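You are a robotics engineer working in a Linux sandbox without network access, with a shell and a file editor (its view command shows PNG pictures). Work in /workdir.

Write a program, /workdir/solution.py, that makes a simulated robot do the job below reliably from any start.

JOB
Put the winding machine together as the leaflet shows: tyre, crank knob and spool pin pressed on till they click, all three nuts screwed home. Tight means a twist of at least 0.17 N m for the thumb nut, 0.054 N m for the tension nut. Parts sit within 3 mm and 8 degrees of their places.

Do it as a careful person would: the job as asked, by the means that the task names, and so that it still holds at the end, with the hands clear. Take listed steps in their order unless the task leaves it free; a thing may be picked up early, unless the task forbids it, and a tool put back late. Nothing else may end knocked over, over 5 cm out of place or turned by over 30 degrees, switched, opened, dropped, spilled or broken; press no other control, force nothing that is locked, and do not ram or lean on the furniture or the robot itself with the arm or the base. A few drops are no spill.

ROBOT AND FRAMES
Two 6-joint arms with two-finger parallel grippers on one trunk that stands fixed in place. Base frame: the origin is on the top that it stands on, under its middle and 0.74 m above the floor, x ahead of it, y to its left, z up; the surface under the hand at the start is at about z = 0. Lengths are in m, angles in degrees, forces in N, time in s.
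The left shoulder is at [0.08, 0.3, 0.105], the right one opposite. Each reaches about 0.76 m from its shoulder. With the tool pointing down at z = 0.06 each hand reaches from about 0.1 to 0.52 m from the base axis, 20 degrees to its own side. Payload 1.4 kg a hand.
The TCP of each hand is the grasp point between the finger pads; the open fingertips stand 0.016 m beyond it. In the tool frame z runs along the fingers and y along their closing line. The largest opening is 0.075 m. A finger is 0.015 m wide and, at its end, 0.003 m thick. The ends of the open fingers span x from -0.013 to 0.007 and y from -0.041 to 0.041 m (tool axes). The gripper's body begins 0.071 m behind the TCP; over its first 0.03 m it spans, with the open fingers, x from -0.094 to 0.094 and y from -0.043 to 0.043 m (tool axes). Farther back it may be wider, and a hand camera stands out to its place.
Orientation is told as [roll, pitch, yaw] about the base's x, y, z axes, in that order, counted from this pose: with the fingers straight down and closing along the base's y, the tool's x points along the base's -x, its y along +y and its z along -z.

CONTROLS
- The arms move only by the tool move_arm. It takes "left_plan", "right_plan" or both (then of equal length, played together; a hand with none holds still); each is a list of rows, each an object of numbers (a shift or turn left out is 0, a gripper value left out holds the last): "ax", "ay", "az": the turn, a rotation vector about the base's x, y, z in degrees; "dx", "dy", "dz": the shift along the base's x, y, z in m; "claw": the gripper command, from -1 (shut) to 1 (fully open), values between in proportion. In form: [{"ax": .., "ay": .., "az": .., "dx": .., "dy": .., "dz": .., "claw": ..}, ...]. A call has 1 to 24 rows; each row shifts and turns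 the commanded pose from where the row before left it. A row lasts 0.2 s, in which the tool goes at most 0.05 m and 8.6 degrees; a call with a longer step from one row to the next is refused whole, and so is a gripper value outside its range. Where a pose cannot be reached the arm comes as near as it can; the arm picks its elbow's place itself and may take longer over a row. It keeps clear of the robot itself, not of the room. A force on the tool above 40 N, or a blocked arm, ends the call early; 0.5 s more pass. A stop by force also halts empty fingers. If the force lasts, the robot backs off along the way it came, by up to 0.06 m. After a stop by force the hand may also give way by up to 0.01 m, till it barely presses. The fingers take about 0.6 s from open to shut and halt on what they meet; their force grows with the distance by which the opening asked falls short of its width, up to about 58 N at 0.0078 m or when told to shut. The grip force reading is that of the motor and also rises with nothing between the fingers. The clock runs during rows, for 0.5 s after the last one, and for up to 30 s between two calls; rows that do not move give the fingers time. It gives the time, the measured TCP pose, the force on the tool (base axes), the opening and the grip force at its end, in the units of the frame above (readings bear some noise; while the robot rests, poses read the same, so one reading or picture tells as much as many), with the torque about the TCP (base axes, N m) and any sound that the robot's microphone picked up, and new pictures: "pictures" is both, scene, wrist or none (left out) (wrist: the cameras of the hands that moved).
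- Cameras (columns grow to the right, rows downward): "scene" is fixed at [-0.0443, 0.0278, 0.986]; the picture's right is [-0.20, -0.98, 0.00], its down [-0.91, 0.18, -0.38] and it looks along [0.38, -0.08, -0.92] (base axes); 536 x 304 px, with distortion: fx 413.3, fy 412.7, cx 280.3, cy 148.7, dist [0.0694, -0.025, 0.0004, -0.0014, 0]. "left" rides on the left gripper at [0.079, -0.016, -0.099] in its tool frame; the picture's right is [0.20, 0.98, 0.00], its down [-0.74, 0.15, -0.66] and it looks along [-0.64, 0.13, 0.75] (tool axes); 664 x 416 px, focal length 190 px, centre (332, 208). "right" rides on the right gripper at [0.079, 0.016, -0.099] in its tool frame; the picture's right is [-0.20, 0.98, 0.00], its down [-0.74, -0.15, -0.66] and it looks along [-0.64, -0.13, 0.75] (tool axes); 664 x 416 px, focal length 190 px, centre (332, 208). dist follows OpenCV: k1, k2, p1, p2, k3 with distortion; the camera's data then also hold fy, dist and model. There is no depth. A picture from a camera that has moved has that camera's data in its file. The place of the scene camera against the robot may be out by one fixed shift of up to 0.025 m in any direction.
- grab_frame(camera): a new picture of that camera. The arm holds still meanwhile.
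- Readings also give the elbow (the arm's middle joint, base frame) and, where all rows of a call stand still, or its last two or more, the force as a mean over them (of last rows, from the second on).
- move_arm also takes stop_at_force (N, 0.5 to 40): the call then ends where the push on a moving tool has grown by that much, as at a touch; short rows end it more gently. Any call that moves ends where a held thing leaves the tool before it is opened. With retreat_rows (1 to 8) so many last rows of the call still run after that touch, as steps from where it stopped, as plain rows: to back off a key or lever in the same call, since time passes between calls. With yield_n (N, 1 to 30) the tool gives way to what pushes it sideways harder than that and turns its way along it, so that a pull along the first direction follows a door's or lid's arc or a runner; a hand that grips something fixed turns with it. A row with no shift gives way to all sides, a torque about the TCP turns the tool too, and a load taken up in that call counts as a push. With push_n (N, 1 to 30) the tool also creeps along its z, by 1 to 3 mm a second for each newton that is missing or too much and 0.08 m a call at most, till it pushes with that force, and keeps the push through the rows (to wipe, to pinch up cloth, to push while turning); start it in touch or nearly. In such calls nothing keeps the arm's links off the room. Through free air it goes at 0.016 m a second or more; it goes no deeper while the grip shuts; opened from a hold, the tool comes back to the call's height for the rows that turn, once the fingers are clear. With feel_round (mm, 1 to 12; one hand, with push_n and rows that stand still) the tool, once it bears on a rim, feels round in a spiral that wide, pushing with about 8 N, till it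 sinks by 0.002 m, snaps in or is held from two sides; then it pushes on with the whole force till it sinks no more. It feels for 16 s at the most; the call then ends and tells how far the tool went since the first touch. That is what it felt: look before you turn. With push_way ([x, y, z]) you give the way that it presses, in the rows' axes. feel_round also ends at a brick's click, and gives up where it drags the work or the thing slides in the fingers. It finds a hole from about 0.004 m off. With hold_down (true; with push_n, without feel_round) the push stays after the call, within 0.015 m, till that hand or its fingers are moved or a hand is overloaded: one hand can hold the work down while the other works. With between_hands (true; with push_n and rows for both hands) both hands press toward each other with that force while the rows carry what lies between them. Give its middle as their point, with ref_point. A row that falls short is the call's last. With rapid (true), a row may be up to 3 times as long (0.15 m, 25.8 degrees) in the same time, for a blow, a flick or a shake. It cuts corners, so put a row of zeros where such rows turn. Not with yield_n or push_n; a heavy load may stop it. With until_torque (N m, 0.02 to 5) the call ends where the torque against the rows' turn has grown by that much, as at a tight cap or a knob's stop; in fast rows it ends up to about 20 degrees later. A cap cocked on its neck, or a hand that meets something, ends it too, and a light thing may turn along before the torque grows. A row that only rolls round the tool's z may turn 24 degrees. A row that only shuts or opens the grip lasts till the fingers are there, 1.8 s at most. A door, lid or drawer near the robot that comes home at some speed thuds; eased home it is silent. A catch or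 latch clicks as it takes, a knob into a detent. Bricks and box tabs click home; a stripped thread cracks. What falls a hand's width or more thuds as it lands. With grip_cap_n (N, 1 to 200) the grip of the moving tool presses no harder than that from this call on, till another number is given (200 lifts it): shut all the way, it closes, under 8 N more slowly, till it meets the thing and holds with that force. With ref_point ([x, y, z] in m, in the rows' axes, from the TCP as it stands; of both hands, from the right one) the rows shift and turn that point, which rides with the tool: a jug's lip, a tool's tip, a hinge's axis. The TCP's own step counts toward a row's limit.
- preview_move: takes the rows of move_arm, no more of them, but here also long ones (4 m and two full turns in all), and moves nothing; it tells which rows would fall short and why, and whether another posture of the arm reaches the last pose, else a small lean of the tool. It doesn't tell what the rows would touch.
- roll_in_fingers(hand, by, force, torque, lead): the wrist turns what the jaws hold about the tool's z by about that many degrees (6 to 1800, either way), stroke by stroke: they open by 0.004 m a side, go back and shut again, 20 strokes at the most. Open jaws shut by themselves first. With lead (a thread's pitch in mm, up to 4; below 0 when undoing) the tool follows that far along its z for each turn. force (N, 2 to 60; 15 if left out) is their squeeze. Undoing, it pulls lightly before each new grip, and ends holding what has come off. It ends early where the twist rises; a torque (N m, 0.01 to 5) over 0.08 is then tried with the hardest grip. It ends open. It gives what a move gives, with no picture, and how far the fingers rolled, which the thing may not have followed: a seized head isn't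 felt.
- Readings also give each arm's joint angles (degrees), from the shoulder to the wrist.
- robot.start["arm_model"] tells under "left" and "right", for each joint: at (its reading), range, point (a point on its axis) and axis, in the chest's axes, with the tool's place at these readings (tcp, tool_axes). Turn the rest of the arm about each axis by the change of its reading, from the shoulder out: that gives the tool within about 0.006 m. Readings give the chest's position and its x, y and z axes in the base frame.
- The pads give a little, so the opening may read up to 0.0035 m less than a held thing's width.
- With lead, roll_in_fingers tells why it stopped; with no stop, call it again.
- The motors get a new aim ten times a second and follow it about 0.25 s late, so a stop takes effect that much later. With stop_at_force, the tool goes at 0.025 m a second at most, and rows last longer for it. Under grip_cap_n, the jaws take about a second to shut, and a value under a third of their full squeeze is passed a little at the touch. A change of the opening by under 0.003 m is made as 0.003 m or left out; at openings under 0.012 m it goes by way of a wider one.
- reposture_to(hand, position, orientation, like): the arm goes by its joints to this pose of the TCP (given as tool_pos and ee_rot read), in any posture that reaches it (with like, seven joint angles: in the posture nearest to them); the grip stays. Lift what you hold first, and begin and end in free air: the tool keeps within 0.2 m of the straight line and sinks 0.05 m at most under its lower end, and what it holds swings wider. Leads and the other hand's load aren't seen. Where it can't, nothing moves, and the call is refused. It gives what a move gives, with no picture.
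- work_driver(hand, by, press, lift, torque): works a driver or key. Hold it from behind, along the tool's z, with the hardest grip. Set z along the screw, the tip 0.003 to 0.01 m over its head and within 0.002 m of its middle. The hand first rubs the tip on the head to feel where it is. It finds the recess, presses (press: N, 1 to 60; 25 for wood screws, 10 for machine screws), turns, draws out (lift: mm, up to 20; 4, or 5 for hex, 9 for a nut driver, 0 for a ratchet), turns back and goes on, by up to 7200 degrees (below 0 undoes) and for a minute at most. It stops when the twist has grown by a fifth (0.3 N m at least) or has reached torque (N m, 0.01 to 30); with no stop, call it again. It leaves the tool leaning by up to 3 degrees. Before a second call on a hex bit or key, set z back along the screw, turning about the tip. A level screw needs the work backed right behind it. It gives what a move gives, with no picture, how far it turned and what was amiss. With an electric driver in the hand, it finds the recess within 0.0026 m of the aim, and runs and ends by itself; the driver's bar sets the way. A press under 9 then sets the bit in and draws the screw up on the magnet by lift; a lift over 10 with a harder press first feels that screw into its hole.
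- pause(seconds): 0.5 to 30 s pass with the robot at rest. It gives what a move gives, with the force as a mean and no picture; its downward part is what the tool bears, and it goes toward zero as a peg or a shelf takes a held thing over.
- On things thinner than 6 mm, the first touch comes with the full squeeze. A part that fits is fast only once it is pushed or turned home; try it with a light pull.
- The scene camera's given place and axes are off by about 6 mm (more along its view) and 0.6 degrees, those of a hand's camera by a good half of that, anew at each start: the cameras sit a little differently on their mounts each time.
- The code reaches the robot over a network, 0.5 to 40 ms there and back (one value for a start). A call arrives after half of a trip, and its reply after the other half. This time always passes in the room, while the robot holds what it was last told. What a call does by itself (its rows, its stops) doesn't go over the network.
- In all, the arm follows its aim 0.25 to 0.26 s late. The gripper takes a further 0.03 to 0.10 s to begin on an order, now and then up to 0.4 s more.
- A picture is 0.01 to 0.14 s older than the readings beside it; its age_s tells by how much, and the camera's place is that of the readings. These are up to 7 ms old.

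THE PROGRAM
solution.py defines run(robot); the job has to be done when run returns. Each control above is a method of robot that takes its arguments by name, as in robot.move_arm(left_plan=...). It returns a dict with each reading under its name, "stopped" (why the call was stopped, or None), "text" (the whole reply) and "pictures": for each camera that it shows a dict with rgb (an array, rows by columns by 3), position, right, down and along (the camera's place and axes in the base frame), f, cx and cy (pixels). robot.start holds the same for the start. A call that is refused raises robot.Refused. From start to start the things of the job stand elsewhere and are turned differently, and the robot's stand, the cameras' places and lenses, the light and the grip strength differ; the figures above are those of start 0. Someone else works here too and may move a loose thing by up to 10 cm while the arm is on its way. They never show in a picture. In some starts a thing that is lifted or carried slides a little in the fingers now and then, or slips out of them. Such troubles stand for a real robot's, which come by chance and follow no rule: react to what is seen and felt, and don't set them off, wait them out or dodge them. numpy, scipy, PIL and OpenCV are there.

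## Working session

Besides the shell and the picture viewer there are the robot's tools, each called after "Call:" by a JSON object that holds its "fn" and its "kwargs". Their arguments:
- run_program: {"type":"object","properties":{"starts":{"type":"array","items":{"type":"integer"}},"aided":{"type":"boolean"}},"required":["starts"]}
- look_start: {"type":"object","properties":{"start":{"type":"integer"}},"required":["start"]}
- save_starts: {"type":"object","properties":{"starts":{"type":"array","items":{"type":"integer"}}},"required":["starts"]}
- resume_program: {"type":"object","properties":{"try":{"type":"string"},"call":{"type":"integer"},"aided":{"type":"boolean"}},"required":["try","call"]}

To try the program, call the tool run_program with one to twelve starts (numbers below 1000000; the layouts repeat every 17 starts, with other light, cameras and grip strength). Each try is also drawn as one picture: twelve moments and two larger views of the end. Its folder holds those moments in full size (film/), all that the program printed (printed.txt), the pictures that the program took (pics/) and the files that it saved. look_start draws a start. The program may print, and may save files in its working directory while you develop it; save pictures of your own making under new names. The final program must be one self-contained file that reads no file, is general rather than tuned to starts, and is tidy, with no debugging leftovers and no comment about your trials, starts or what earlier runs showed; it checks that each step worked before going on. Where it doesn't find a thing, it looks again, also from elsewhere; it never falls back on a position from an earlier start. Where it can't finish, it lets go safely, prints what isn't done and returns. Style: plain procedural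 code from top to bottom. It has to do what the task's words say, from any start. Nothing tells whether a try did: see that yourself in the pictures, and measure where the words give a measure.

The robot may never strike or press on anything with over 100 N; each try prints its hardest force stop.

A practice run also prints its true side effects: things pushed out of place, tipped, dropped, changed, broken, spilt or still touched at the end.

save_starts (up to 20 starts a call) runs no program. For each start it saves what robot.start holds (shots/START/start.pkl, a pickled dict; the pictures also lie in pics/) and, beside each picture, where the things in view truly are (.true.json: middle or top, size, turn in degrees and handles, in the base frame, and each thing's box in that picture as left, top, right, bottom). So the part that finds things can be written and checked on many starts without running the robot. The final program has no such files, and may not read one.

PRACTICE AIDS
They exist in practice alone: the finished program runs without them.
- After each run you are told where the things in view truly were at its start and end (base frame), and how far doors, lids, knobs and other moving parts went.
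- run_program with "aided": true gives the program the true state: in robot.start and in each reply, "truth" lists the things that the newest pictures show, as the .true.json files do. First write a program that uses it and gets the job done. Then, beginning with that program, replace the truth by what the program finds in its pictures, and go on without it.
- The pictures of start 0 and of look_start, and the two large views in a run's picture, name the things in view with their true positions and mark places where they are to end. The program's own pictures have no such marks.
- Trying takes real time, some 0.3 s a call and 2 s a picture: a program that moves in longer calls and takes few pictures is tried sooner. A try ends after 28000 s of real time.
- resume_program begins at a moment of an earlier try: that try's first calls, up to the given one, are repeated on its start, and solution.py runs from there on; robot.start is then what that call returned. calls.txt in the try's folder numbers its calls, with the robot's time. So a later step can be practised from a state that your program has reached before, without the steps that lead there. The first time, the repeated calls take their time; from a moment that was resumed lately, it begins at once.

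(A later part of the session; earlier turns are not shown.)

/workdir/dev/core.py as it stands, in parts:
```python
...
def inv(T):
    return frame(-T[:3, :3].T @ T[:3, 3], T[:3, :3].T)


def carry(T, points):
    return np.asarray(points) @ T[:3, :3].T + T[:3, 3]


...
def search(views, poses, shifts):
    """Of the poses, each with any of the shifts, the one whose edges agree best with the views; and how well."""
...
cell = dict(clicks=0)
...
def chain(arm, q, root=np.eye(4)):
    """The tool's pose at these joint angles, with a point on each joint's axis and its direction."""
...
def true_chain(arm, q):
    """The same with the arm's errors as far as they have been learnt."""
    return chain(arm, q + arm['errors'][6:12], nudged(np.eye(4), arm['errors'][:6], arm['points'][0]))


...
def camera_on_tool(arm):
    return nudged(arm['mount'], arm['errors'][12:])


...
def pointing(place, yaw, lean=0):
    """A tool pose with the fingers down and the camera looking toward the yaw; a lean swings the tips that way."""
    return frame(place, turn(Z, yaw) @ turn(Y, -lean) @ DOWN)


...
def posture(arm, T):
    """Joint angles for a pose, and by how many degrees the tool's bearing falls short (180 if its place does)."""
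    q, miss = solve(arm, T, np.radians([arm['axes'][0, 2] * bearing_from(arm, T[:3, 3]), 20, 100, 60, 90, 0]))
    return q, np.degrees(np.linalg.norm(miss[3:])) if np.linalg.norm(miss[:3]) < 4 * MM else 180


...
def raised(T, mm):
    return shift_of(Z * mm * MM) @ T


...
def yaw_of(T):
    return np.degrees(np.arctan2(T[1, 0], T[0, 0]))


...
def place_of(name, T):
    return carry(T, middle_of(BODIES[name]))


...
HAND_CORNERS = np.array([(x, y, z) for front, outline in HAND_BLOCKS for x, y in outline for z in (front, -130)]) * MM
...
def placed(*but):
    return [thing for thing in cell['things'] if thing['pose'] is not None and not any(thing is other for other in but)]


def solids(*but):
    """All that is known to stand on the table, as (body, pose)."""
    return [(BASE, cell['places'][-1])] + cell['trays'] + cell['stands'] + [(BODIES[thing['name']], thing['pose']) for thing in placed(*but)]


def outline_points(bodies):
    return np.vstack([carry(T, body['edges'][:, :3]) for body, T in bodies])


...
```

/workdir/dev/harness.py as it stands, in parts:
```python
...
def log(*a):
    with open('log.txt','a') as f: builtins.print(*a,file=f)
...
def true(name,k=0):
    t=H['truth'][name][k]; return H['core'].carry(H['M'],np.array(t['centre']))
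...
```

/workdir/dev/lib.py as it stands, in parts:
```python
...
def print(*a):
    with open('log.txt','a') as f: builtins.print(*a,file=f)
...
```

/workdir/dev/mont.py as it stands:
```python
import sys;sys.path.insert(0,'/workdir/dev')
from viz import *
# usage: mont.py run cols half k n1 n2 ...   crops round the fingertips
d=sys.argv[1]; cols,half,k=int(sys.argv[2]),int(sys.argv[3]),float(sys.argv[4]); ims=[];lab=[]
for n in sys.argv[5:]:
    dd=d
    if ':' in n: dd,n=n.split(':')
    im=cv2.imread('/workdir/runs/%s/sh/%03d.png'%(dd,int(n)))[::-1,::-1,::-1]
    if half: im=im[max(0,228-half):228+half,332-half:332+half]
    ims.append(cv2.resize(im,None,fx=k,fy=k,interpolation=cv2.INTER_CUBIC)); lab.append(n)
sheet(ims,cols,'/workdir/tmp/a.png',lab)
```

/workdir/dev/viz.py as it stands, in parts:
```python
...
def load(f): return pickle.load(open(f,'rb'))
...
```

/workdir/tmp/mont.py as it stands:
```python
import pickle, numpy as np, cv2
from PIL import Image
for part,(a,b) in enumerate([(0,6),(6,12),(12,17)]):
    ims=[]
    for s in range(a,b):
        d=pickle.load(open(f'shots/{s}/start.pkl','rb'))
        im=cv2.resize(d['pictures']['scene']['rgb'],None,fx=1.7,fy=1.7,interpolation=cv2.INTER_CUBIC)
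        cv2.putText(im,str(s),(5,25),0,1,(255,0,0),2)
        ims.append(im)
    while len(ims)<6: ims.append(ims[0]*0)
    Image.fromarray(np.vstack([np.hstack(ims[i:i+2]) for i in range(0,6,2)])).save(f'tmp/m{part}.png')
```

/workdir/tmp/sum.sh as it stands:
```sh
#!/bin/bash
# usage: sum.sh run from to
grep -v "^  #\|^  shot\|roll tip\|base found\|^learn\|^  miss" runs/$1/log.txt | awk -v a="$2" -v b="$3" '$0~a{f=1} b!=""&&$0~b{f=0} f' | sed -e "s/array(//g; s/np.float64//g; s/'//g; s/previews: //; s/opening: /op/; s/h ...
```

```bash
cd /workdir; python dev/mont.py 025_start13 2 150 2 149 150 151 154; grep -c "leant on" runs/025_*/log.txt; grep -h "leant on" runs/025_*/log.txt | sed 's/.*the \(left\|right\) \(.*\) leant on \(.*\), up to \([0-9]*\) N.*/\2 \3 \4/' | sort -k3 -n | awk '{print}' | sort | uniq -c | sort -k4 -n | tail -8
```

```text
runs/025_start0/log.txt:5
runs/025_start1/log.txt:0
runs/025_start10/log.txt:0
runs/025_start11/log.txt:0
runs/025_start13/log.txt:7
runs/025_start14/log.txt:0
runs/025_start15/log.txt:0
runs/025_start16/log.txt:0
runs/025_start2/log.txt:0
runs/025_start4/log.txt:0
runs/025_start6/log.txt:0
runs/025_start9/log.txt:0
      2 forearm something 4
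      2 forearm something 5
      3 forearm something 6
      1 forearm something 10
      1 forearm something 12
      1 forearm something 14
      1 forearm something 15
      1 forearm something 16
```

View /workdir/tmp/a.png

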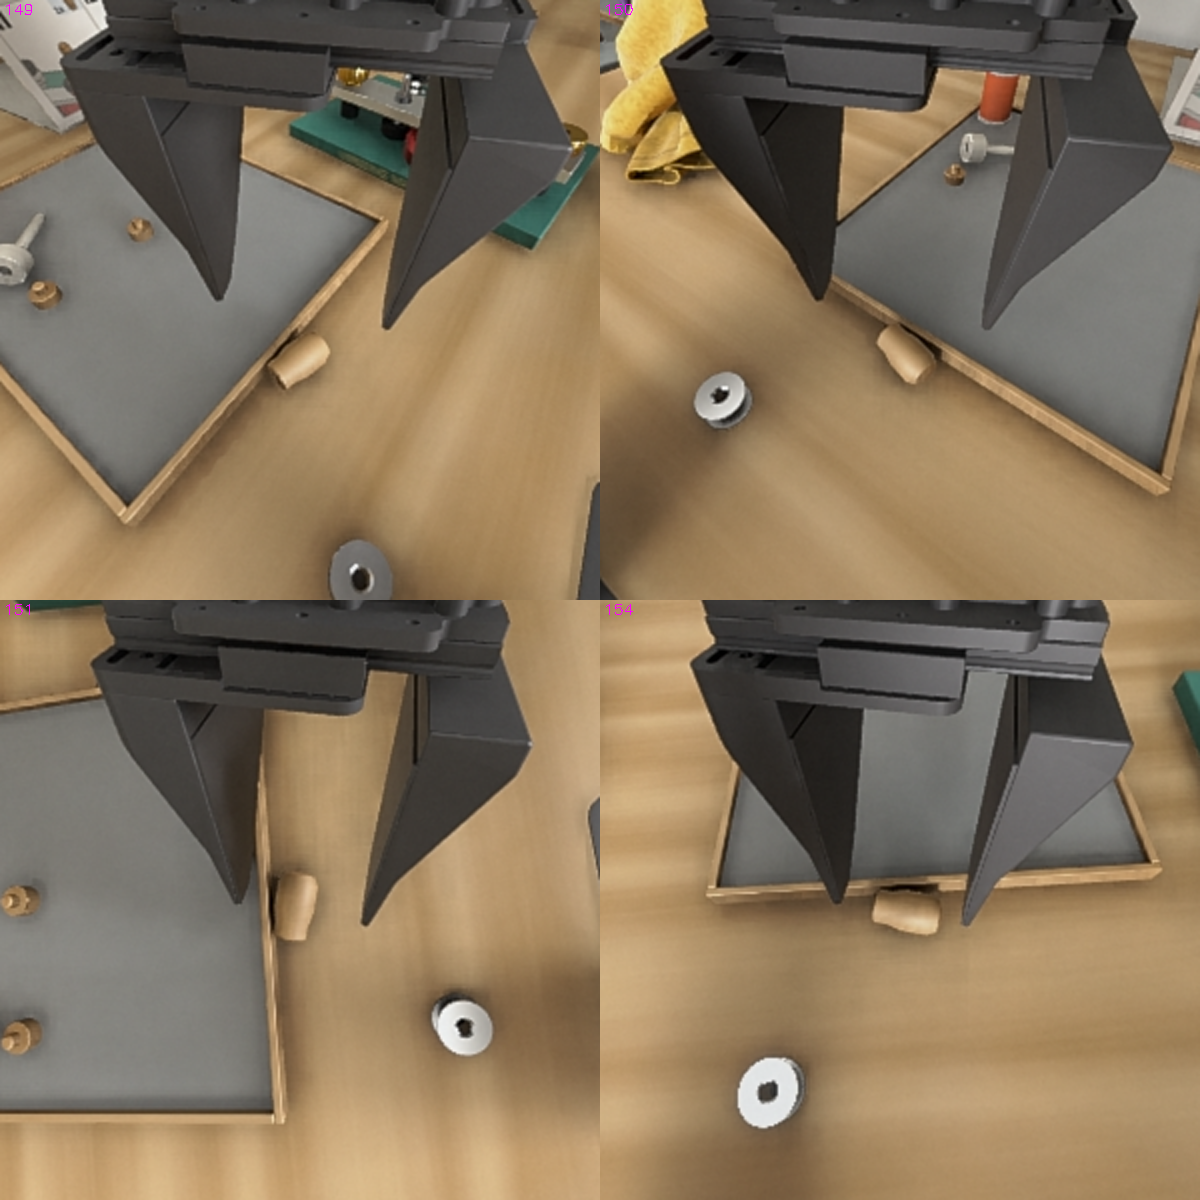

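```bash
cd /workdir; grep -n -B9 -A2 "leant on" runs/025_start0/log.txt | cut -c1-210 | head -24; echo; grep -h -B4 -A1 "force on\|stopped\|overload" runs/025_start14/log.txt runs/025_start16/log.txt | grep -B4 -A1 "40 N\|41 N\|F\[.* [34][0-9]\]" | cut -c1-260 | head -24
```

```text
1195-  miss [-0.6 -0.1  0.5]
1196-  #790 t1147.0 l  n1 d[0. 0. 0.] c0 {'grip_cap_n': 30}-> p[301.3 228.8  19.6] F[ 1 -1  1] T[0.01, 0.09, -0.02] w4.7 g30  
1197-  #791 t1147.9 l  n2 d[ 0.1  0.2 22. ] -> p[299.9 230.8  37.6] F[ 0  2 -2] T[-0.02, -0.04, -0.03] w4.7 g30  
1198-  #792 t1148.7 l  n1 d[ 2.  -1.8  5.2] -> p[302.5 228.3  43.2] F[ 2 -1  1] T[0.0, -0.03, -0.03] w4.7 g30  
1199-  shot 168 l
1200-  HELD merit 0.45 found 0.65 [-20.9  -0.1  24.9] axis [47.2 -0. ]
1201-REST (array([306.8, 217.9,   6.5]), np.float64(3.999999999998856), array([ 0.8, -0. , -0.6]))
1202-  #794 t1154.3 l  n24 d[ 6.2 -5.3 89.6] -> p[309.7 221.8 134.7] F[ 2 -2  2] T[-0.02, -0.04, 0.07] w4.7 g30  
1203-  #795 t1155.6 l  n4 d[ -0.2  -1.4 -68.6] -> p[308.7 220.4  67.3] F[ 0 -1  1] T[0.02, 0.04, 0.01] w4.7 g30  
1204:  #796 t1156.6 l  n2 d[ -1.    1.2 -19.5] -> p[311.1 216.7  52.4] F[0 0 4] T[-0.01, -0.01, -0.02] w4.7 g30  the left forearm leant on something, up to 4 N
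1205:  #797 t1158.5 l  n7 d[0. 0. 0.] {'push_n': 3, 'push_way': [-0.008655487569622007, -0.008769673816500099, -0.9999240847964831]}-> p[312.3 215.4  49.4] F[ 3 -1  4] T[0.01, 0.0, -0.01] w4.7 g30  the left for
1206:  #798 t1159.3 l  n1 d[0.  0.  3.4] -> p[312.4 215.6  49.5] F[-1  0  4] T[-0.04, -0.03, 0.0] w4.7 g30  the left forearm leant on something, up to 6 N
1207:  #799 t1160.0 l  n1 d[0.  0.  2.9] -> p[312.3 215.8  49.9] F[0 1 1] T[-0.1, -0.08, 0.0] w4.7 g30  the left forearm leant on something, up to 5 N
1208:  #800 t1161.0 l  n1 d[0. 0. 0.] c19 -> p[312.3 215.8  50. ] F[-1  0  2] T[-0.11, -0.04, -0.01] w18.7 g0  the left forearm leant on something, up to 5 N
1209-  #801 t1162.2 l  n3 d[ 0.3  0.3 35. ] -> p[307.3 223.3  81. ] F[0 1 0] T[-0.04, -0.04, 0.03] w18.7 g0  
1210-  #802 t1162.9 l  n1 d[ 5.9 -7.2  5. ] -> p[312.9 216.2  87.5] F[ 3 -5 -1] T[0.05, 0.12, 0.03] w18.7 g0  

  shot 156 l
  HELD merit 0.63 found 0.74 [-19.1  -0.5  25.1] axis [43.7 -0.4]
REST (array([234. , 106.9,   5.8]), np.float64(0.0), array([ 0.8, -0. , -0.6]))
  #740 t1035.9 l  n21 d[55.  33.8 -0.7] -> p[250.3  99.1  71.2] F[-5  3 12] T[0.19, -1.96, 0.33] w4.8 g32  
  #741 t1037.2 l  n3 d[ -6.    5.3 -35.1] -> p[258.5  92.3  71.9] F[ 3 -1  7] T[0.24, -0.79, 0.01] w4.8 g31 stopped in row 3 (left hand): the force on the tool passed its limit at 41 N (the readings are from after the stop); the commanded pose is now the measu
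  #742 t1039.1 l  n7 d[0. 0. 0.] {'push_n': 3, 'push_way': [-0.0006687407221187587, -0.011994222445716126, -0.9999278431035757]}-> p[258.8  92.7  71.8] F[0 0 5] T[0.18, -0.75, 0.04] w4.8 g32  stops so far: 1, the hardest at 41 N
--
--
PICK spool pin merit 0.54 [-0.5 -0.9 -0.2] {'cost': 2.7, 'direct': 0.0, 'lean': -55.0, 'opening': 19.9, 'hover': 31.3, 'room': 4.5, 'rise': -0.1, 'elbow': 117.8, 'previews': 1.0} yaw 48
  #785 t1108.7 l  n1 d[-0.7 -1.3 -8.1] c20 -> p[312.4 224.3  47.4] F[-1  0  1] T[0.0, 0.02, 0.01] w21.3 g0  
  #786 t1109.7 l  n2 d[ -0.4  -0.7 -22. ] -> p[313.9 221.4  39.5] F[ 1  2 13] T[-1.55, 1.07, -0.35] w21.3 g0  
  #787 t1110.4 l  n1 d[ -2.2   1.9 -18.3] -> p[313.3 220.8  32.1] F[ 0  8 26] T[-3.28, 2.19, -0.75] w21.3 g0  
  #788 t1111.4 l  n1 d[ -1.4   3.2 -10.9] -> p[310.2 221.1  33.9] F[0 1 2] T[-0.01, 0.13, -0.06] w21.3 g0 stopped in row 1 (left hand): the force on the tool passed its limit at 40 N (the readings are from after the stop); the commanded pose is now the measure
  miss [-1.8 -3.  11.8]
```

```bash
cd /workdir; for s in 2 9; do echo --- $s; tmp/sum.sh 025_start$s "===== spool pin" "===== bobbin" 200 | grep -v "ahead\|HELD" | sed 's/, ([0-9.]*, \[[^]]*\]), [0-9]*)\] true/] true/; s/hv[0-9.]*, //; s/rise.*} //' | head -44; done
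```

```text
--- 2
===== spool pin sim 1176 real 1583 cpu 56 rss 241
LOOK spool pin [(0.8, [433.8, 370.5, 13.3]), 99)] true [434. 368. 13.] t99
PICK spool pin merit 0.55 [ 0.2 -0.5 0.2] {cost: 4.9, d0.0, lean: -65.0, op19.9, room: 4.4, yaw 48
REST ([332.8, 314.3, 17.6]), (99.00), [-0.5, -0. , -0.8]))
LOOK spool pin [(0.8, [306.7, 308.5, 12.6]), 99)] true [306. 306. 13.] t99
PICK spool pin merit 0.56 [ 0.4 0.4 -0.1] {cost: 2.6, d0.0, lean: -55.0, op19.9, room: 4.5, yaw -2
REST ([305.2, 310.9, 6.5]), (3.99), [ 0.8, 0. , -0.6]))
LOOK spool pin [(0.66, [306.3, 312.7, 34.8]), 0)] true [306. 310. 35.] t0
PICK spool pin merit 0.55 [ 0.7 0. -0.3] {cost: 0.0, d1.0, lean: 0.0, op33.8, room: 4.5, yaw 4
TRY spool pin (0, 0) start [ 0.2 -0.7 -0.3 -0. 0.1 0.1]
 first push to 8.6
 PRESS 22 6.81 0
 PRESS 30 2.57 0
 pushed to 2.6 (want < 3.5 of 7.6) [-1. -0.5 2.6 -1.9 0.1 0.2]
 PRESS 5 -13.67 0
SEEN spool pin merit 0.05 [-0.8 0.8 12.8] true [74. 91.] y-53 t113 z[-10, 36]
SEEN spool pin merit 0.02 [ 0.8 -0.8 0.8] true [74. 91.] y-53 t113 z[-10, 36]
SEEN spool pin merit 0.03 [ 0.8 -0.8 0.8] true [74. 91.] y-53 t113 z[-10, 36]
LOOK spool pin [(0.09, [264. , 51.2, 43.8]), 23)] true [291. 64. 13.] t113
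SEEK spool pin (25, 50, 75, 90, 105, 140, 180) [(0.39, [292., 65., 7.])), (0.24, [440., 434., 31.])), (0.23, [304., 75., 7.])), (0.21, [426., 435., 30.]))] true [291. 64. 13.] t113
LOOK spool pin [(0.71, [292.2, 66.1, 13.2]), 113)] true [291. 64. 13.] t113
PICK spool pin merit 0.62 [ 0. 0. -0.1] {cost: 3.8, d0.0, lean: 110.0, op19.9, room: 4.5, yaw 29
REST ([280.9, 89.6, 11.6]), (98.99), [-0.2, -0. , -1. ]))
LOOK spool pin [(0.72, [284.5, 120.1, 7.1]), 99)] true [284. 118. 7.] t99
PICK spool pin merit 0.56 [ 0.5 -0.4 -0.3] {cost: 3.9, d0.0, lean: 100.0, op19.9, room: 4.5, yaw 83
REST ([308.2, 149.8, 11.6]), (99.0), [ 0., 0., -1.]))
LOOK spool pin [(0.77, [279.3, 145.3, 6.8]), 99)] true [277. 143. 7.] t99
PICK spool pin merit 0.66 [ 0.3 -0.1 -0.7] {cost: 3.9, d0.0, lean: 100.0, op19.9, room: 4.5, yaw -147
WATCHDOG
 self._bootstrap_inner()
 self.run()
 self.function(*self.args, **self.kwargs)
 File "/workdir/dev/harness.py", line 76, in die
 for f in sys._current_frames().values(): log(.join(traceback.format_stack(f)[-6:]))

 File "/workdir/dev/core.py", line 1324, in plan_rest
 way = plan_grasp(thing[arm], dict(thing, pose=pose), None)
 File "/workdir/dev/core.py", line 1254, in plan_grasp
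 if not in_bounds(raised(tool, -rise / MM), width + 8 * MM):
 File "/workdir/dev/core.py", line 606, in posture
 return q, np.degrees(np.linalg.norm(miss[3:])) if np.linalg.norm(miss[:3]) < 4 * MM else 180
--- 9
===== spool pin sim 1011 real 1291 cpu 54 rss 243
LOOK spool pin [(0.77, [419.7, 245.8, 13.3]), 99)] true?
PICK spool pin merit 0.50 [-0.6 0.9 0.9] {cost: 2.8, d0.0, lean: -55.0, op19.9, room: 4.5, yaw 85
REST ([301. , 206. , 6.5]), (4.00), [ 0.8, -0. , -0.6]))
LOOK spool pin [(0.7, [301.6, 208.3, 35.4]), 0)] true?
PICK spool pin merit 0.63 [ 0.2 -0.2 -0.3] {cost: 0.0, d1.0, lean: 0.0, op33.8, room: 4.5, yaw -15
TRY spool pin (0, 0) start [-0.4 0.5 0.6 -0.3 -0.1 -0.1]
 first push to 6.0
 PRESS 22 4.15 0
 PRESS 30 1.43 0
 pushed to 1.4 (want < 3.5 of 7.6) [-1.8 3.7 1.4 -1.3 -1.7 -0. ]
 PRESS 5 -14.36 0
SEEN spool pin merit 0.03 [ 0. 0.8 10. ] true?
SEEN spool pin merit -0.01 [ 0. 0.8 -2. ] true?
SEEN spool pin merit 0.05 [-0.8 0.8 -2.8] true?
LOOK spool pin [(0.35, [215.8, 7.6, 30.4]), 76)] true?
PICK spool pin merit 0.28 [-3. 1.3 0.1] {cost: 3.8, d0.0, lean: 55.0, op19.9, room: 0.7, yaw -28
NOT PICKED spool pin False
LOOK spool pin [(0.24, [214.2, 8.1, 33.1]), 74)] true?
PICK spool pin merit 0.30 [-0. 0.3 0.2] {cost: 6.0, d0.0, lean: 80.0, op19.9, room: 4.2, yaw -23
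NOT PICKED spool pin False
LOOK spool pin [(0.18, [214.4, 8.3, 32.6]), 73)] true?
SEEK spool pin (25, 50, 75, 90, 105, 140, 180) [(0.68, [173., 26., 20.])), (0.28, [516., -82., 10.])), (0.26, [517., -51., 10.])), (0.23, [513., 74., 18.]))] true?
LOOK spool pin [(0.79, [174.6, 26.7, 20.3]), 99)] true?
PICK spool pin merit 0.63 [-0.2 1.3 1.2] {cost: 6.7, d0.0, lean: 100.0, op19.9, room: 4.5, yaw 162
REST ([324.8, 224.6, 17.6]), (98.99), [-0., -0., -1.]))
LOOK spool pin [(0.83, [304.1, 203.6, 13.1]), 99)] true?
PICK spool pin merit 0.58 [-0.6 -0.3 0.3] {cost: 2.7, d0.0, lean: -55.0, op19.9, room: 4.5, yaw 35
REST ([301. , 206. , 6.5]), (3.99), [ 0.8, -0. , -0.6]))
LOOK spool pin [(0.69, [301.4, 206.7, 35.9]), 0)] true?
PICK spool pin merit 0.60 [-0.1 -0.1 -0.1] {cost: 0.0, d1.0, lean: 0.0, op33.8, room: 4.5, yaw -14
TRY spool pin (0, 0) start [-0.2 0.6 -0.1 0.1 -0. 0.2]
 first push to 6.7
 PRESS 22 4.99 0
 PRESS 30 2.46 0
 pushed to 2.5 (want < 3.5 of 7.6) [-1.8 2.7 2.4 -1.4 -2.1 0. ]
 PRESS 5 2.89 0
 PRESS 22 -8.37 0
SEEN spool pin merit 0.04 [-0.4 0.8 8.4] true?
SEEN spool pin merit -0.00 [ 0.8 -0.8 0.4] true?
SEEN spool pin merit 0.05 [0.8 0.8 4.8] true?
LOOK spool pin [(0.16, [195.9, 16.5, 20.2]), 99)] true?
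SEEK spool pin (25, 50, 75, 90, 105, 140, 180) [(0.59, [186., 26., 20.])), (0.36, [516., 165., 16.])), (0.31, [466., 334., 23.])), (0.28, [516., -60., 10.]))] true?
LOOK spool pin [(0.74, [187.7, 26.2, 20.2]), 99)] true?
```

```bash
cd /workdir; cat > tmp/v4.py <<'E'
import sys; sys.path.insert(0,'/workdir/dev')
from harness import *
import core; from core import *
import glob
def state(run,call):
    f=[x for x in sorted(glob.glob('/workdir/runs/%s/before*.pkl'%run),key=lambda x:int(x.split('before')[1][:-4])) if int(x.split('before')[1][:-4])<=call][-1]
    cell.update(pickle.load(open(f,'rb')))
def show(run,call,tool,tag):
    arm=cell['arms']['left']; q=posture(arm,tool)[0]; T,pts,_=true_chain(arm,q)
    print(tag,'q',np.degrees(q).round(),'tcp',T[:3,3]*1e3,'z',T[:3,2]*100,'x',T[:3,0]*100); print('  joints',(pts[2:]*1e3).round().tolist())
    print('  corners',(carry(T,HAND_CORNERS[:8])*1e3).round().tolist(), 'cam',(T@camera_on_tool(arm))[:3,3]*1e3)
    for t in placed(): 
        p=place_of(t['name'],t['pose']); l=carry(inv(T),p)*1e3
        if np.linalg.norm(l)<230: print('   ',t['name'],(p*1e3).round(),'in tool',l.round())
    print('  base',cell['places'][-1][:3,3]*1e3,yaw_of(cell['places'][-1]),'trays',[(T[:3,3]*1e3).round() for b,T in cell['trays']])
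if __name__=='__main__':
    state('025_start13',669); m=pickle.load(open('runs/025_start13/sh/151.pkl','rb')); show(0,0,raised(m['tool'],-19),'13')
    state('025_start16',786); n=int(open('runs/025_start16/log.txt').read().split('#785')[0].split('shot ')[-1].split()[0]); m=pickle.load(open('runs/025_start16/sh/%03d.pkl'%n,'rb')); show(0,0,raised(m['tool'],-17),'16 shot %d'%n)
E
python tmp/v4.py; grep -B3 -A3 "#740 " runs/025_start14/log.txt | cut -c1-150 >/dev/null; for s in 0 1 2 4 6 9 10 11 14 15 16; do echo "-$s" $(tmp/sum.sh 025_start$s "===== spool pin" "===== bobbin" 200 | grep "^TRY\|first push\|PRESS\|pushed to\|SEEN" | sed 's/start \[.*//; s/(want.*//; s/true.*//; s/spool pin//; s/\[.*\]//' | tr '\n' ';' | cut -c1-420); done
```

```text
13 q [ 61.  15. 130.  65. 119. -41.] tcp [220.8 209.7  25. ] z [ 20.3  59.  -78.1] x [24.4 74.2 62.4]
  joints [[99.0, 217.0, 355.0], [192.0, 48.0, 193.0], [193.0, 48.0, 109.0], [183.0, 100.0, 100.0]]
  corners [[141.0, 111.0, 21.0], [130.0, 76.0, 67.0], [188.0, 252.0, 140.0], [176.0, 217.0, 186.0], [271.0, 224.0, 140.0], [259.0, 190.0, 186.0], [225.0, 83.0, 22.0], [213.0, 49.0, 68.0]] cam [203.5 212.7 156.6]
    wheel [209.  34.  38.] in tool [-126.   44. -116.]
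    spacer [305.  16.  24.] in tool [-124.  141.  -96.]
    spacer [154.  43.  23.] in tool [-141.  -10. -110.]
    bar [230.  30.  37.] in tool [-124.   66. -114.]
    thumb nut [307.  16.  49.] in tool [-108.  143. -116.]
    thumb nut [154.  42.  49.] in tool [-125.  -10. -131.]
    crank [198.  38.  60.] in tool [-111.   33. -133.]
    spindle [259.  25.  38.] in tool [-119.   95. -112.]
    tyre [260.  25.  22.] in tool [-129.   95.  -98.]
    knob [224. 224.   8.] in tool [ 1. -1. 22.]
    spool pin [403. 245.  16.] in tool [ 66. 162.  65.]
    bobbin [166. 282.   5.] in tool [ 28. -75.  47.]
  base [231.3   7.4   0. ] 169.99415590398536 trays [array([ 335., -281.,    0.]), array([354., 200.,   0.])]
16 shot 167 q [ 35.  -2. 130.  47. 133.  80.] tcp [315.1 215.4  37.2] z [ 46.6  51.2 -72.2] x [-48.2 -53.8 -69.2]
  joints [[65.0, 290.0, 367.0], [252.0, 158.0, 261.0], [291.0, 131.0, 192.0], [275.0, 172.0, 162.0]]
  corners [[360.0, 201.0, 154.0], [333.0, 171.0, 197.0], [269.0, 99.0, 23.0], [241.0, 68.0, 66.0], [204.0, 157.0, 23.0], [176.0, 127.0, 65.0], [295.0, 260.0, 154.0], [268.0, 229.0, 197.0]] cam [242.1 109.   57.6]
    spacer [162.  60.  23.] in tool [ 167.    9. -140.]
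    bar [219.  10.  37.] in tool [ 157.  -67. -150.]
    thumb nut [162.  60.  49.] in tool [ 149.    9. -159.]
    spindle [198.  30.  36.] in tool [ 157.  -37. -149.]
    tyre [196.  30.  22.] in tool [ 168.  -36. -139.]
    disc [222.  87.  24.] in tool [ 123.  -17. -100.]
    disc [221.  88.  31.] in tool [ 118.  -15. -105.]
    tension nut [221.  87.  42.] in tool [ 111.  -16. -113.]
    spool pin [416. 197.  13.] in tool [-22. -87.  55.]
    bobbin [282. 319.  12.] in tool [-22.  94.  56.]
    spool [435. 326.  28.] in tool [-111.  -15.  119.]
  base [230.6  29.3   0. ] -41.1895660629928 trays [array([ 342., -249.,    0.]), array([357., 255.,   0.])]
-0 TRY (0, 0) ; first push to 5.2; PRESS 22 -2.36 1; pushed to -2.4 ;SEEN merit 0.67 ;
-1 TRY (0, 0) ; first push to 5.2; PRESS 22 2.81 0; PRESS 30 0.48 0; pushed to 0.5 ; PRESS 5 -9.98 0;SEEN merit 0.02 ;SEEN merit -0.02 ;SEEN merit 0.06 ;TRY (0, 0) ; first push to 2.5; PRESS 22 -5.13 1; pushed to -5.1 ;SEEN merit 0.74 ;
-2 TRY (0, 0) ; first push to 8.6; PRESS 22 6.81 0; PRESS 30 2.57 0; pushed to 2.6 ; PRESS 5 -13.67 0;SEEN merit 0.05 ;SEEN merit 0.02 ;SEEN merit 0.03 ;
-4 TRY (0, 0) ; first push to 5.0; PRESS 22 -2.71 1; pushed to -2.7 ;SEEN merit 0.68 ;
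-6 TRY (0, 0) ; first push to 5.0; PRESS 22 -3.61 1; pushed to -3.6 ;SEEN merit 0.68 ;
-9 TRY (0, 0) ; first push to 6.0; PRESS 22 4.15 0; PRESS 30 1.43 0; pushed to 1.4 ; PRESS 5 -14.36 0;SEEN merit 0.03 ;SEEN merit -0.01 ;SEEN merit 0.05 ;TRY (0, 0) ; first push to 6.7; PRESS 22 4.99 0; PRESS 30 2.46 0; pushed to 2.5 ; PRESS 5 2.89 0; PRESS 22 -8.37 0;SEEN merit 0.04 ;SEEN merit -0.00 ;SEEN merit 0.05 ;TRY (0, 0) ; first push to 4.9; PRESS 22 -3.04 1; pushed to -3.0 ;SEEN merit 0.58 ;
-10 TRY (0, 0) ; first push to 7.5; PRESS 22 5.55 0; PRESS 30 1.36 0; pushed to 1.4 ; PRESS 5 -7.50 0;SEEN merit 0.08 ;SEEN merit 0.08 ;SEEN merit 0.10 ;TRY (0, 0) ; first push to 7.9; PRESS 22 0.22 1; pushed to 0.2 ;SEEN merit 0.58 ;SEEN merit 0.60 ;
-11 TRY (0, 0) ; first push to 8.7; PRESS 22 7.05 0; PRESS 30 3.33 0; pushed to 3.3 ; PRESS 5 -13.55 0;SEEN merit 0.07 ;SEEN merit 0.02 ;SEEN merit 0.04 ;TRY (0, 0) ; first push to 5.8; PRESS 22 -2.11 1; pushed to -2.1 ;SEEN merit 0.65 ;
-14 TRY (0, 0) ; first push to 7.6; PRESS 22 -0.76 1; pushed to -0.8 ;SEEN merit 0.65 ;
-15 TRY (0, 0) ; first push to 4.1; PRESS 22 -4.20 1; pushed to -4.2 ;SEEN merit 0.43 ;
-16 TRY (0, 0) ; first push to 7.0; PRESS 22 -0.05 1; pushed to -0.1 ;SEEN merit 0.62 ;
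```

```bash
cd /workdir; sed -n '1,3p' runs/025_start0/calls.txt | cut -c1-300; ls runs/025_start0 | head -40 | tr '\n' ' '; cat > tmp/v5.py <<'E'
exec(open('/workdir/tmp/v4.py').read().split("if __name__")[0])
for run,call,place,tilt in (('025_start0',796,(306.8,217.9,6.5),4),('025_start14',740,(234,106.9,5.8),0)):
    state(run,call); txt=open('runs/%s/log.txt'%run).read(); n=int(txt.split('  #%d '%call)[0].split('shot ')[-1].split()[0]); m=pickle.load(open('runs/%s/sh/%03d.pkl'%(run,n),'rb'))
    line=[l for l in txt.split('\n') if l.startswith('  #%d '%call)][0]; p=np.array(line.split('p[')[1].split(']')[0].split(),float)*MM
    arm=cell['arms']['left']; best=None
    for yaw in range(-180,180,3):
        q,sh=posture(arm,pointing(p,yaw,-53)); 
        T=true_chain(arm,q)[0]; held=np.array([-20.9,0,24.9])*MM
        e=np.linalg.norm((carry(T,held)-np.array(place)*MM)[:2]+(p-chain(arm,q)[0][:3,3])[:2])
        if sh<2 and (best is None or e<best[0]): best=e,yaw,T
    print(run,best[:2]); show(0,0,best[2],run)
E
python tmp/v5.py; python - <<'E'
import json,glob
for s in (0,14):
    for f in glob.glob('/workdir/shots/%d/pics/*scene*.true.json'%s):
        d=json.load(open(f)); d=d if isinstance(d,list) else d.get('things',d)
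        for t in d:
            if 'leaflet' in t['name']: print(s,{k:v for k,v in t.items() if k!='box'})
E
```

```text
1 2.2 s move_arm
2 2.2 s grab_frame
3 4.7 s move_arm
before140.pkl before167.pkl before201.pkl before230.pkl before297.pkl before322.pkl before396.pkl before466.pkl before533.pkl before558.pkl before580.pkl before651.pkl before681.pkl before760.pkl before832.pkl before857.pkl calls.txt cell.pkl film film.png log.txt pics printed.txt sh solution.py 025_start0 (np.float64(0.0041947005372083785), -93)
025_start0 q [ 43.  39.  98.  87. 126. -35.] tcp [311.1 216.7  52.4] z [  4.2  79.8 -60.2] x [ 3.1 60.1 79.9]
  joints [[186.0, 171.0, 311.0], [337.0, 23.0, 173.0], [324.0, 37.0, 91.0], [304.0, 86.0, 96.0]]
  corners [[261.0, 105.0, 19.0], [259.0, 58.0, 55.0], [267.0, 219.0, 171.0], [265.0, 172.0, 207.0], [355.0, 215.0, 171.0], [353.0, 168.0, 207.0], [349.0, 101.0, 19.0], [347.0, 54.0, 55.0]] cam [289.4 184.7 173.3]
    wheel [229.  29.  36.] in tool [-129.  -72. -143.]
    spacer [323.   4.  22.] in tool [-151.   23. -151.]
    spacer [174.  42.  23.] in tool [-132. -128. -127.]
    bar [249.  22.  37.] in tool [-131.  -52. -149.]
    thumb nut [324.   4.  49.] in tool [-131.   24. -167.]
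    thumb nut [175.  41.  50.] in tool [-112. -127. -144.]
    crank [217.  31.  58.] in tool [-110.  -85. -155.]
    spindle [278.  15.  37.] in tool [-134.  -23. -153.]
    tyre [278.  15.  20.] in tool [-147.  -22. -143.]
    knob [202.  36.  70.] in tool [ -98. -100. -159.]
    spool pin [430. 242.  13.] in tool [-13. 118.  49.]
    bobbin [169. 194.   7.] in tool [ -55. -141.    3.]
    spool [413. 319.  27.] in tool [ 45.  97. 101.]
  base [248.2   0.5   0. ] 165.57757787400664 trays [array([ 356., -245.,   -0.]), array([363., 252.,  -0.])]
025_start14 (np.float64(0.010014661413743487), 27)
025_start14 q [22. 38. 94. 87. 55. 36.] tcp [250.3  99.1  71.2] z [-70.3 -36.9 -60.8] x [-54.2 -27.6  79.4]
  joints [[228.0, 234.0, 312.0], [436.0, 155.0, 193.0], [419.0, 162.0, 111.0], [366.0, 160.0, 116.0]]
  corners [[372.0, 112.0, 39.0], [413.0, 134.0, 75.0], [269.0, 60.0, 190.0], [311.0, 82.0, 226.0], [228.0, 138.0, 190.0], [270.0, 160.0, 225.0], [331.0, 191.0, 39.0], [373.0, 212.0, 75.0]] cam [283.9  97.2 195.3]
    wheel [190. -82.  37.] in tool [  55. -133.  130.]
    spacer [112. -23.  22.] in tool [ 70. -44. 172.]
    spacer [ 234. -115.   24.] in tool [  31. -182.  119.]
    bar [174. -70.  37.] in tool [  61. -115.  137.]
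    thumb nut [112. -24.  49.] in tool [ 91. -46. 156.]
    thumb nut [ 235. -116.   50.] in tool [  50. -184.  103.]
    crank [201. -90.  59.] in tool [  69. -145.  112.]
    spindle [148. -51.  38.] in tool [ 70. -86. 148.]
    tyre [148. -51.  21.] in tool [ 57. -86. 158.]
    disc [169.   9.  26.] in tool [ 33. -42. 118.]
    disc [169.   9.  34.] in tool [ 39. -42. 113.]
    tension nut [170.   9.  39.] in tool [ 43. -43. 109.]
    knob [213. -99.  75.] in tool [  78. -158.   97.]
    spool pin [193.  82.  13.] in tool [-10.  11.  82.]
    bobbin [294. 111.  11.] in tool [-75.  -9.   1.]
    spool [365. 214.  29.] in tool [-128.   49.  -97.]
  base [182.4 -48.9   0. ] -36.67829857655893 trays [array([ 273., -331.,    0.]), array([287., 152.,  -0.])]
```

```bash
cd /workdir; cat > tmp/v6.py <<'E'
exec(open('/workdir/tmp/v4.py').read().split("if __name__")[0])
import re
rows=[]
for s in (0,1,2,4,6,9,10,11,13,14,15,16):
    run='025_start%d'%s; n=None; txt=open('runs/%s/log.txt'%run).read().split('\n')
    for i,l in enumerate(txt):
        if l.startswith('  shot'): n=int(l.split()[1])
        if l.startswith('PICK'):
            m=pickle.load(open('runs/%s/sh/%03d.pkl'%(run,n),'rb')); state(run,m['call']); arm=cell['arms'][m['hand']]
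            hv=float(re.search("'hover': ([0-9.]+)",l)[1]); q=posture(arm,raised(m['tool'],-hv))[0]; pts=true_chain(arm,q)[1]
            back=outline_points(cell['trays'])[:,0].max(); P=outline_points(solids())
            plane=[(back+0.03+0.466*p[2]-p[0])*0.906*1e3 for p in pts[3:]]; near=[np.linalg.norm(P-p,axis=1).min()*1e3 for p in pts[3:]]
            after=' '.join(txt[i:i+9]); rows.append((min(plane),min(near),s,l.split(' merit')[0][5:],np.round(plane),np.round(near),'LEANT' if 'leant' in after else 'STOP' if 'passed its' in after else ''))
for r in sorted(rows,key=lambda r:r[0])[:12]: print(r[2:])
print()
for r in sorted(rows,key=lambda r:r[1])[:8]: print(r[2:])
E
python tmp/v6.py
```

```text
(1, 'tension nut', array([130.,  63.,  84.]), array([242., 190., 145.]), '')
(13, 'tension nut', array([132.,  65.,  85.]), array([233., 177., 131.]), '')
(0, 'spacer', array([144.,  72.,  86.]), array([249., 188., 142.]), '')
(6, 'thumb nut', array([140.,  74.,  94.]), array([254., 186., 146.]), '')
(6, 'spool', array([144.,  77.,  98.]), array([220., 160., 113.]), '')
(16, 'spacer', array([144.,  78.,  98.]), array([250., 186., 143.]), '')
(6, 'spool pin', array([146.,  79.,  99.]), array([228., 176., 130.]), '')
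(13, 'knob', array([153.,  80.,  84.]), array([255., 202., 153.]), '')
(13, 'knob', array([155.,  80.,  83.]), array([243., 198., 149.]), '')
(1, 'thumb nut', array([159.,  83.,  93.]), array([255., 198., 150.]), '')
(15, 'spacer', array([162.,  84.,  91.]), array([250., 194., 147.]), '')
(14, 'spool', array([149.,  86., 102.]), array([247., 189., 151.]), '')

(13, 'knob', array([370., 334., 339.]), array([118.,  34.,  58.]), 'LEANT')
(16, 'spool pin', array([344., 293., 292.]), array([138.,  60.,  47.]), '')
(0, 'knob', array([240., 216., 262.]), array([141.,  81.,  85.]), '')
(11, 'spacer', array([174., 143., 170.]), array([163., 105.,  90.]), '')
(9, 'bobbin', array([252., 224., 268.]), array([175.,  97.,  91.]), '')
(0, 'knob', array([262., 231., 274.]), array([163.,  98.,  92.]), '')
(6, 'tyre', array([276., 241., 282.]), array([192., 112.,  96.]), '')
(16, 'tyre', array([280., 246., 285.]), array([194., 110.,  98.]), '')
```

```bash
cd /workdir; echo --- 4; tmp/sum.sh 025_start4 "===== thumb nut sim 51" "===== disc" 200 | grep -v "ahead" | sed 's/, ([0-9.]*, \[[^]]*\]), [0-9]*)\] true/] true/; s/hv[0-9.]*, //; s/rise.*} //' | head -40; echo --- 2;  tmp/sum.sh 025_start2 "===== knob" "===== spool" 200 | grep -v "ahead" | sed 's/, ([0-9.]*, \[[^]]*\]), [0-9]*)\] true/] true/; s/hv[0-9.]*, //; s/rise.*} //' | head -40
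```

```text
--- 4
===== thumb nut sim 516 real 657 cpu 48 rss 245
LOOK thumb nut [(0.56, [ 329.2, -183.7, 18.2]), 0)] true [ 319. -189. 13.] t0 [280. 66. 49.] t0
PICK thumb nut merit 0.52 [0.8 0.8 0.6] {cost: 0.0, d1.0, lean: 0.0, op37.5, room: 4.5, yaw 21
 HELD merit 0.57 found 0.75 [ 0.2 0.3 17.9] axis [-2.1 0.1]
 HELD merit 0.50 found 0.64 [ 0.1 0.2 18. ] axis [-2.6 0. ]
TRY thumb nut (0, 0) start [-0.7 -0.8 -4.1 -0.4 0.7 -0.2]
 first push to 10.3
 pushed to 10.1 (want < 7.5 of 11.4) [-0.7 -0.7 10.1 -0.3 1. -0.2]
 HELD merit 0.54 found 0.66 [-0. 0. 16.6] axis [-3.5 -0.2]
TRY thumb nut (0, 0) start [-1. 0.7 -2.4 -0. 0.1 0.1]
 first push to 8.3
 pushed to 3.5 (want < 7.5 of 11.4) [17.4 22.3 3.1 8.2 -4.9 -0.5]
SEEN thumb nut merit 0.05 [ 0.8 -0.8 -2.8] true [ 71. -110.] y-15 t49 z[-7, 29] [-73. -21.] y63 t0 z[42, 56]
SEEN thumb nut merit 0.06 [-0.8 -0.4 -0.4] true [ 71. -110.] y-15 t49 z[-7, 29] [-73. -21.] y63 t0 z[42, 56]
SEEN thumb nut merit 0.16 [-0.8 0.8 11.2] true [ 71. -110.] y-15 t49 z[-7, 29] [-73. -21.] y63 t0 z[42, 56]
LOOK thumb nut [] true [109. 89. 11.] t49 [277. 65. 49.] t0
SEEK thumb nut (25, 50, 75, 90, 105, 140, 180) [(0.28, [115., 92., 13.])), (0.25, [116., 93., 8.])), (0.18, [104., 101., 7.])), (0.15, [ 516., -130., 12.]))] true [109. 89. 11.] t49 [277. 65. 49.] t0
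LOOK thumb nut [(0.26, [116.9, 89.6, 7.8]), 0)] true [109. 89. 11.] t49 [277. 65. 49.] t0
SEEK thumb nut (25, 50, 75, 90, 105, 140, 180) [(0.31, [494., 392., 8.])), (0.31, [110., 88., 7.])), (0.3, [110., 90., 11.])), (0.28, [490., 352., 8.]))] true [109. 89. 11.] t49 [277. 65. 49.] t0
LOOK thumb nut [(0.14, [496.9, 400.8, 7.5]), 53)] true [109. 89. 11.] t49 [277. 65. 49.] t0
LOOK thumb nut [(0.27, [122.8, 90.4, 7. ]), 0)] true [109. 89. 11.] t49 [277. 65. 49.] t0
LOOK thumb nut [(0.18, [492.3, 371.9, 10.9]), 53)] true [109. 89. 11.] t49 [277. 65. 49.] t0
SEEK thumb nut (25, 50, 75, 90, 105, 140, 180) [(0.27, [115., 90., 13.])), (0.26, [117., 92., 7.])), (0.22, [ 473., -252., 12.])), (0.12, [298., 100., 20.]))] true [109. 89. 11.] t49 [277. 65. 49.] t0
LOOK thumb nut [(0.27, [121.3, 90.2, 7.1]), 0)] true [109. 89. 11.] t49 [277. 65. 49.] t0
PICK thumb nut merit 0.10 [-1.7 2.9 0.3] {cost: 0.0, d1.0, lean: 0.0, op37.5, room: 4.5, yaw 90
NOT PICKED thumb nut False
LOOK thumb nut [(0.18, [121.2, 90.5, 6.7]), 0)] true [109. 89. 11.] t49 [277. 65. 49.] t0
SEEK thumb nut (25, 50, 75, 90, 105, 140, 180) [(0.24, [106., 101., 7.])), (0.18, [118., 93., 7.])), (0.17, [506., 13., 14.])), (0.17, [118., 91., 11.]))] true [109. 89. 11.] t49 [277. 65. 49.] t0
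LOOK thumb nut [(0.2, [124.4, 89.8, 6.2]), 0)] true [109. 89. 11.] t49 [277. 65. 49.] t0
LOOK thumb nut [(0.24, [506. , 21.7, 11.4]), 139)] true [109. 89. 11.] t49 [277. 65. 49.] t0
LOOK thumb nut [(0.13, [523.1, -84.7, 12.8]), 140)] true [109. 89. 11.] t49 [277. 65. 49.] t0
SEEK thumb nut (25, 50, 75, 90, 105, 140, 180) [(0.32, [110., 91., 12.])), (0.3, [110., 89., 7.])), (0.3, [494., 399., 8.])), (0.26, [492., 368., 7.]))] true [109. 89. 11.] t49 [277. 65. 49.] t0
LOOK thumb nut [(0.28, [113.5, 92.9, 18.9]), 49)] true [109. 89. 11.] t49 [277. 65. 49.] t0
LOOK thumb nut [(0.17, [492.7, 393.2, 10. ]), 54)] true [109. 89. 11.] t49 [277. 65. 49.] t0
LOOK thumb nut [(0.15, [494.9, 388.3, 8.6]), 54)] true [109. 89. 11.] t49 [277. 65. 49.] t0
SEEK thumb nut (25, 50, 75, 90, 105, 140, 180) [(0.23, [113., 90., 12.])), (0.23, [ 474., -239., 10.])), (0.22, [115., 93., 8.])), (0.12, [ 514., -113., 10.]))] true [109. 89. 11.] t49 [277. 65. 49.] 
LOOK thumb nut [(0.32, [113.8, 92.2, 18.7]), 30)] true [109. 89. 11.] t49 [277. 65. 49.] t0
PICK thumb nut merit 0.41 [ 1.5 -0.8 1.4] {cost: 2.1, d0.0, lean: -40.0, op37.5, room: 4.5, yaw 60
 HELD merit 0.46 found 0.57 [-9.6 0.4 16.4] axis [35.3 0. ]
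REST ([ 285.4, -117.6, 6. ]), (2.09e-06), [ 0.6, 0. , -0.8]))
--- 2
===== knob sim 1000 real 1292 cpu 52 rss 241
LOOK knob [(0.44, [206.6, 334.6, 8.4]), 89)] true [207. 333. 8.] t89
PICK knob merit 0.36 [-0.2 0.8 0.3] {cost: 3.9, d0.0, lean: -105.0, op25.6, room: 3.2, yaw 68
 HELD merit 0.45 found 0.64 [-17.7 0. 4.8] axis [55. -0.1]
REST ([303.2, 366.4, 14.1]), (88.99), [ 0.3, -0. , -1. ]))
LOOK knob [(0.64, [293.3, 375.7, 14.3]), 89)] true [294. 372. 14.] t89
PICK knob merit 0.36 [ 0.1 0.7 -0.5] {cost: 2.2, d0.0, lean: -45.0, op30.6, room: 4.5, yaw -41
 HELD merit 0.45 found 0.62 [-14.1 -0.5 21.8] axis [41.2 -0.1]
REST ([292.9, 375.7, 5.6]), (8.53e-07), [ 0.7, -0. , -0.7]))
LOOK knob [(0.58, [295.6, 371.6, 21. ]), 0)] true [297. 369. 20.] t0
PICK knob merit 0.37 [-0.6 -0.5 0.1] {cost: 0.0, d1.0, lean: 0.0, op30.6, room: 4.5, yaw 15
 HELD merit 0.47 found 0.64 [-0.6 -0.1 26.8] axis [ 0.2 -0.2]
 HELD merit 0.48 found 0.66 [-0.5 -0.3 26.7] axis [-0. -0.]
 crank merit 0.69 found 0.77 yaw 4.8 [ 54.5 -19.5 68. ] true [ 39. -22.] y4 t4 z[48, 70]
TRY knob (0, 0) start [-0.4 -0.3 -0.9 0. -0. -0.1]
 first push to 4.9
 PRESS 19 22 0 [-2.7 2.5 10.6 -3.2 -1.4 0.4]
 PRESS 19 30 0 [ 0.7 -2.6 4.4 -6.7 -3.3 0.4]
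 PRESS 22 30 0 [ 0.1 -3.8 -5.7 -7.8 -3.7 0.5]
 PRESS 0 None 0 [ 4.4 -4.3 -1.7 -1.1 -1.3 0.2]
 pushed to -1.6 (want < 4.0 of 10.0) [ 6.4 -8. -1.7 -2.2 -2. 0.1]
 HELD merit 0.22 found 0.45 [ 3.2 0.4 27.1] axis [1.3 0.2]
 crank merit 0.58 found 0.72 yaw 13.7 [ 53.9 -15.4 66.5] true [ 38. -19.] y13 t4 z[48, 70]
TRY knob (0, 0) start [ 0.2 0.7 -0.4 0.3 0.1 0. ]
 first push to -8.0
 pushed to -8.0 (want < 4.0 of 10.0) [ 0.6 1.3 -8. 0.1 -0.2 0. ]
 HELD merit 0.48 found 0.60 [10.7 0.2 20.8] axis [-35.5 0.1]
REST ([281.6, 138.9, 0.1]), (3.99), [-0.6, 0. , -0.8]))
LOOK knob [(0.43, [274.4, 142.9, 13.8]), 0)] true [274. 142. 14.] t0
PICK knob merit 0.28 [0.3 0.3 0.2] {cost: 0.0, d1.0, lean: 0.0, op30.6, room: 4.5, yaw -30
 HELD merit 0.35 found 0.48 [-0.2 -0. 27. ] axis [-0.1 -0.2]
 HELD merit 0.48 found 0.63 [ 0.2 -0.1 26.9] axis [-0.9 -0.3]
 crank merit 0.48 found 0.59 yaw 14.2 [ 53.4 -14.7 68. ] true [ 38. -19.] y14 t13 z[48, 76]
TRY knob (0, 0) start [-0.2 -0. 0.8 -0.3 0. 0. ]
 first push to 0.0
 PRESS 19 22 1 [-4.2 3.8 0.5 -3.2 -1.1 0.1]
 PRESS 0 None 1 [-1.4 1.7 -0.5 0.2 0.1 0.2]
 pushed to -0.5 (want < 4.0 of 10.0) [ 0.1 0.6 -0.5 -1. -0.4 0.2]
SEEN knob merit 0.51 [-0.8 -0.4 0. ] true [ 54. -16.] y114 t5 z[57, 86]
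```

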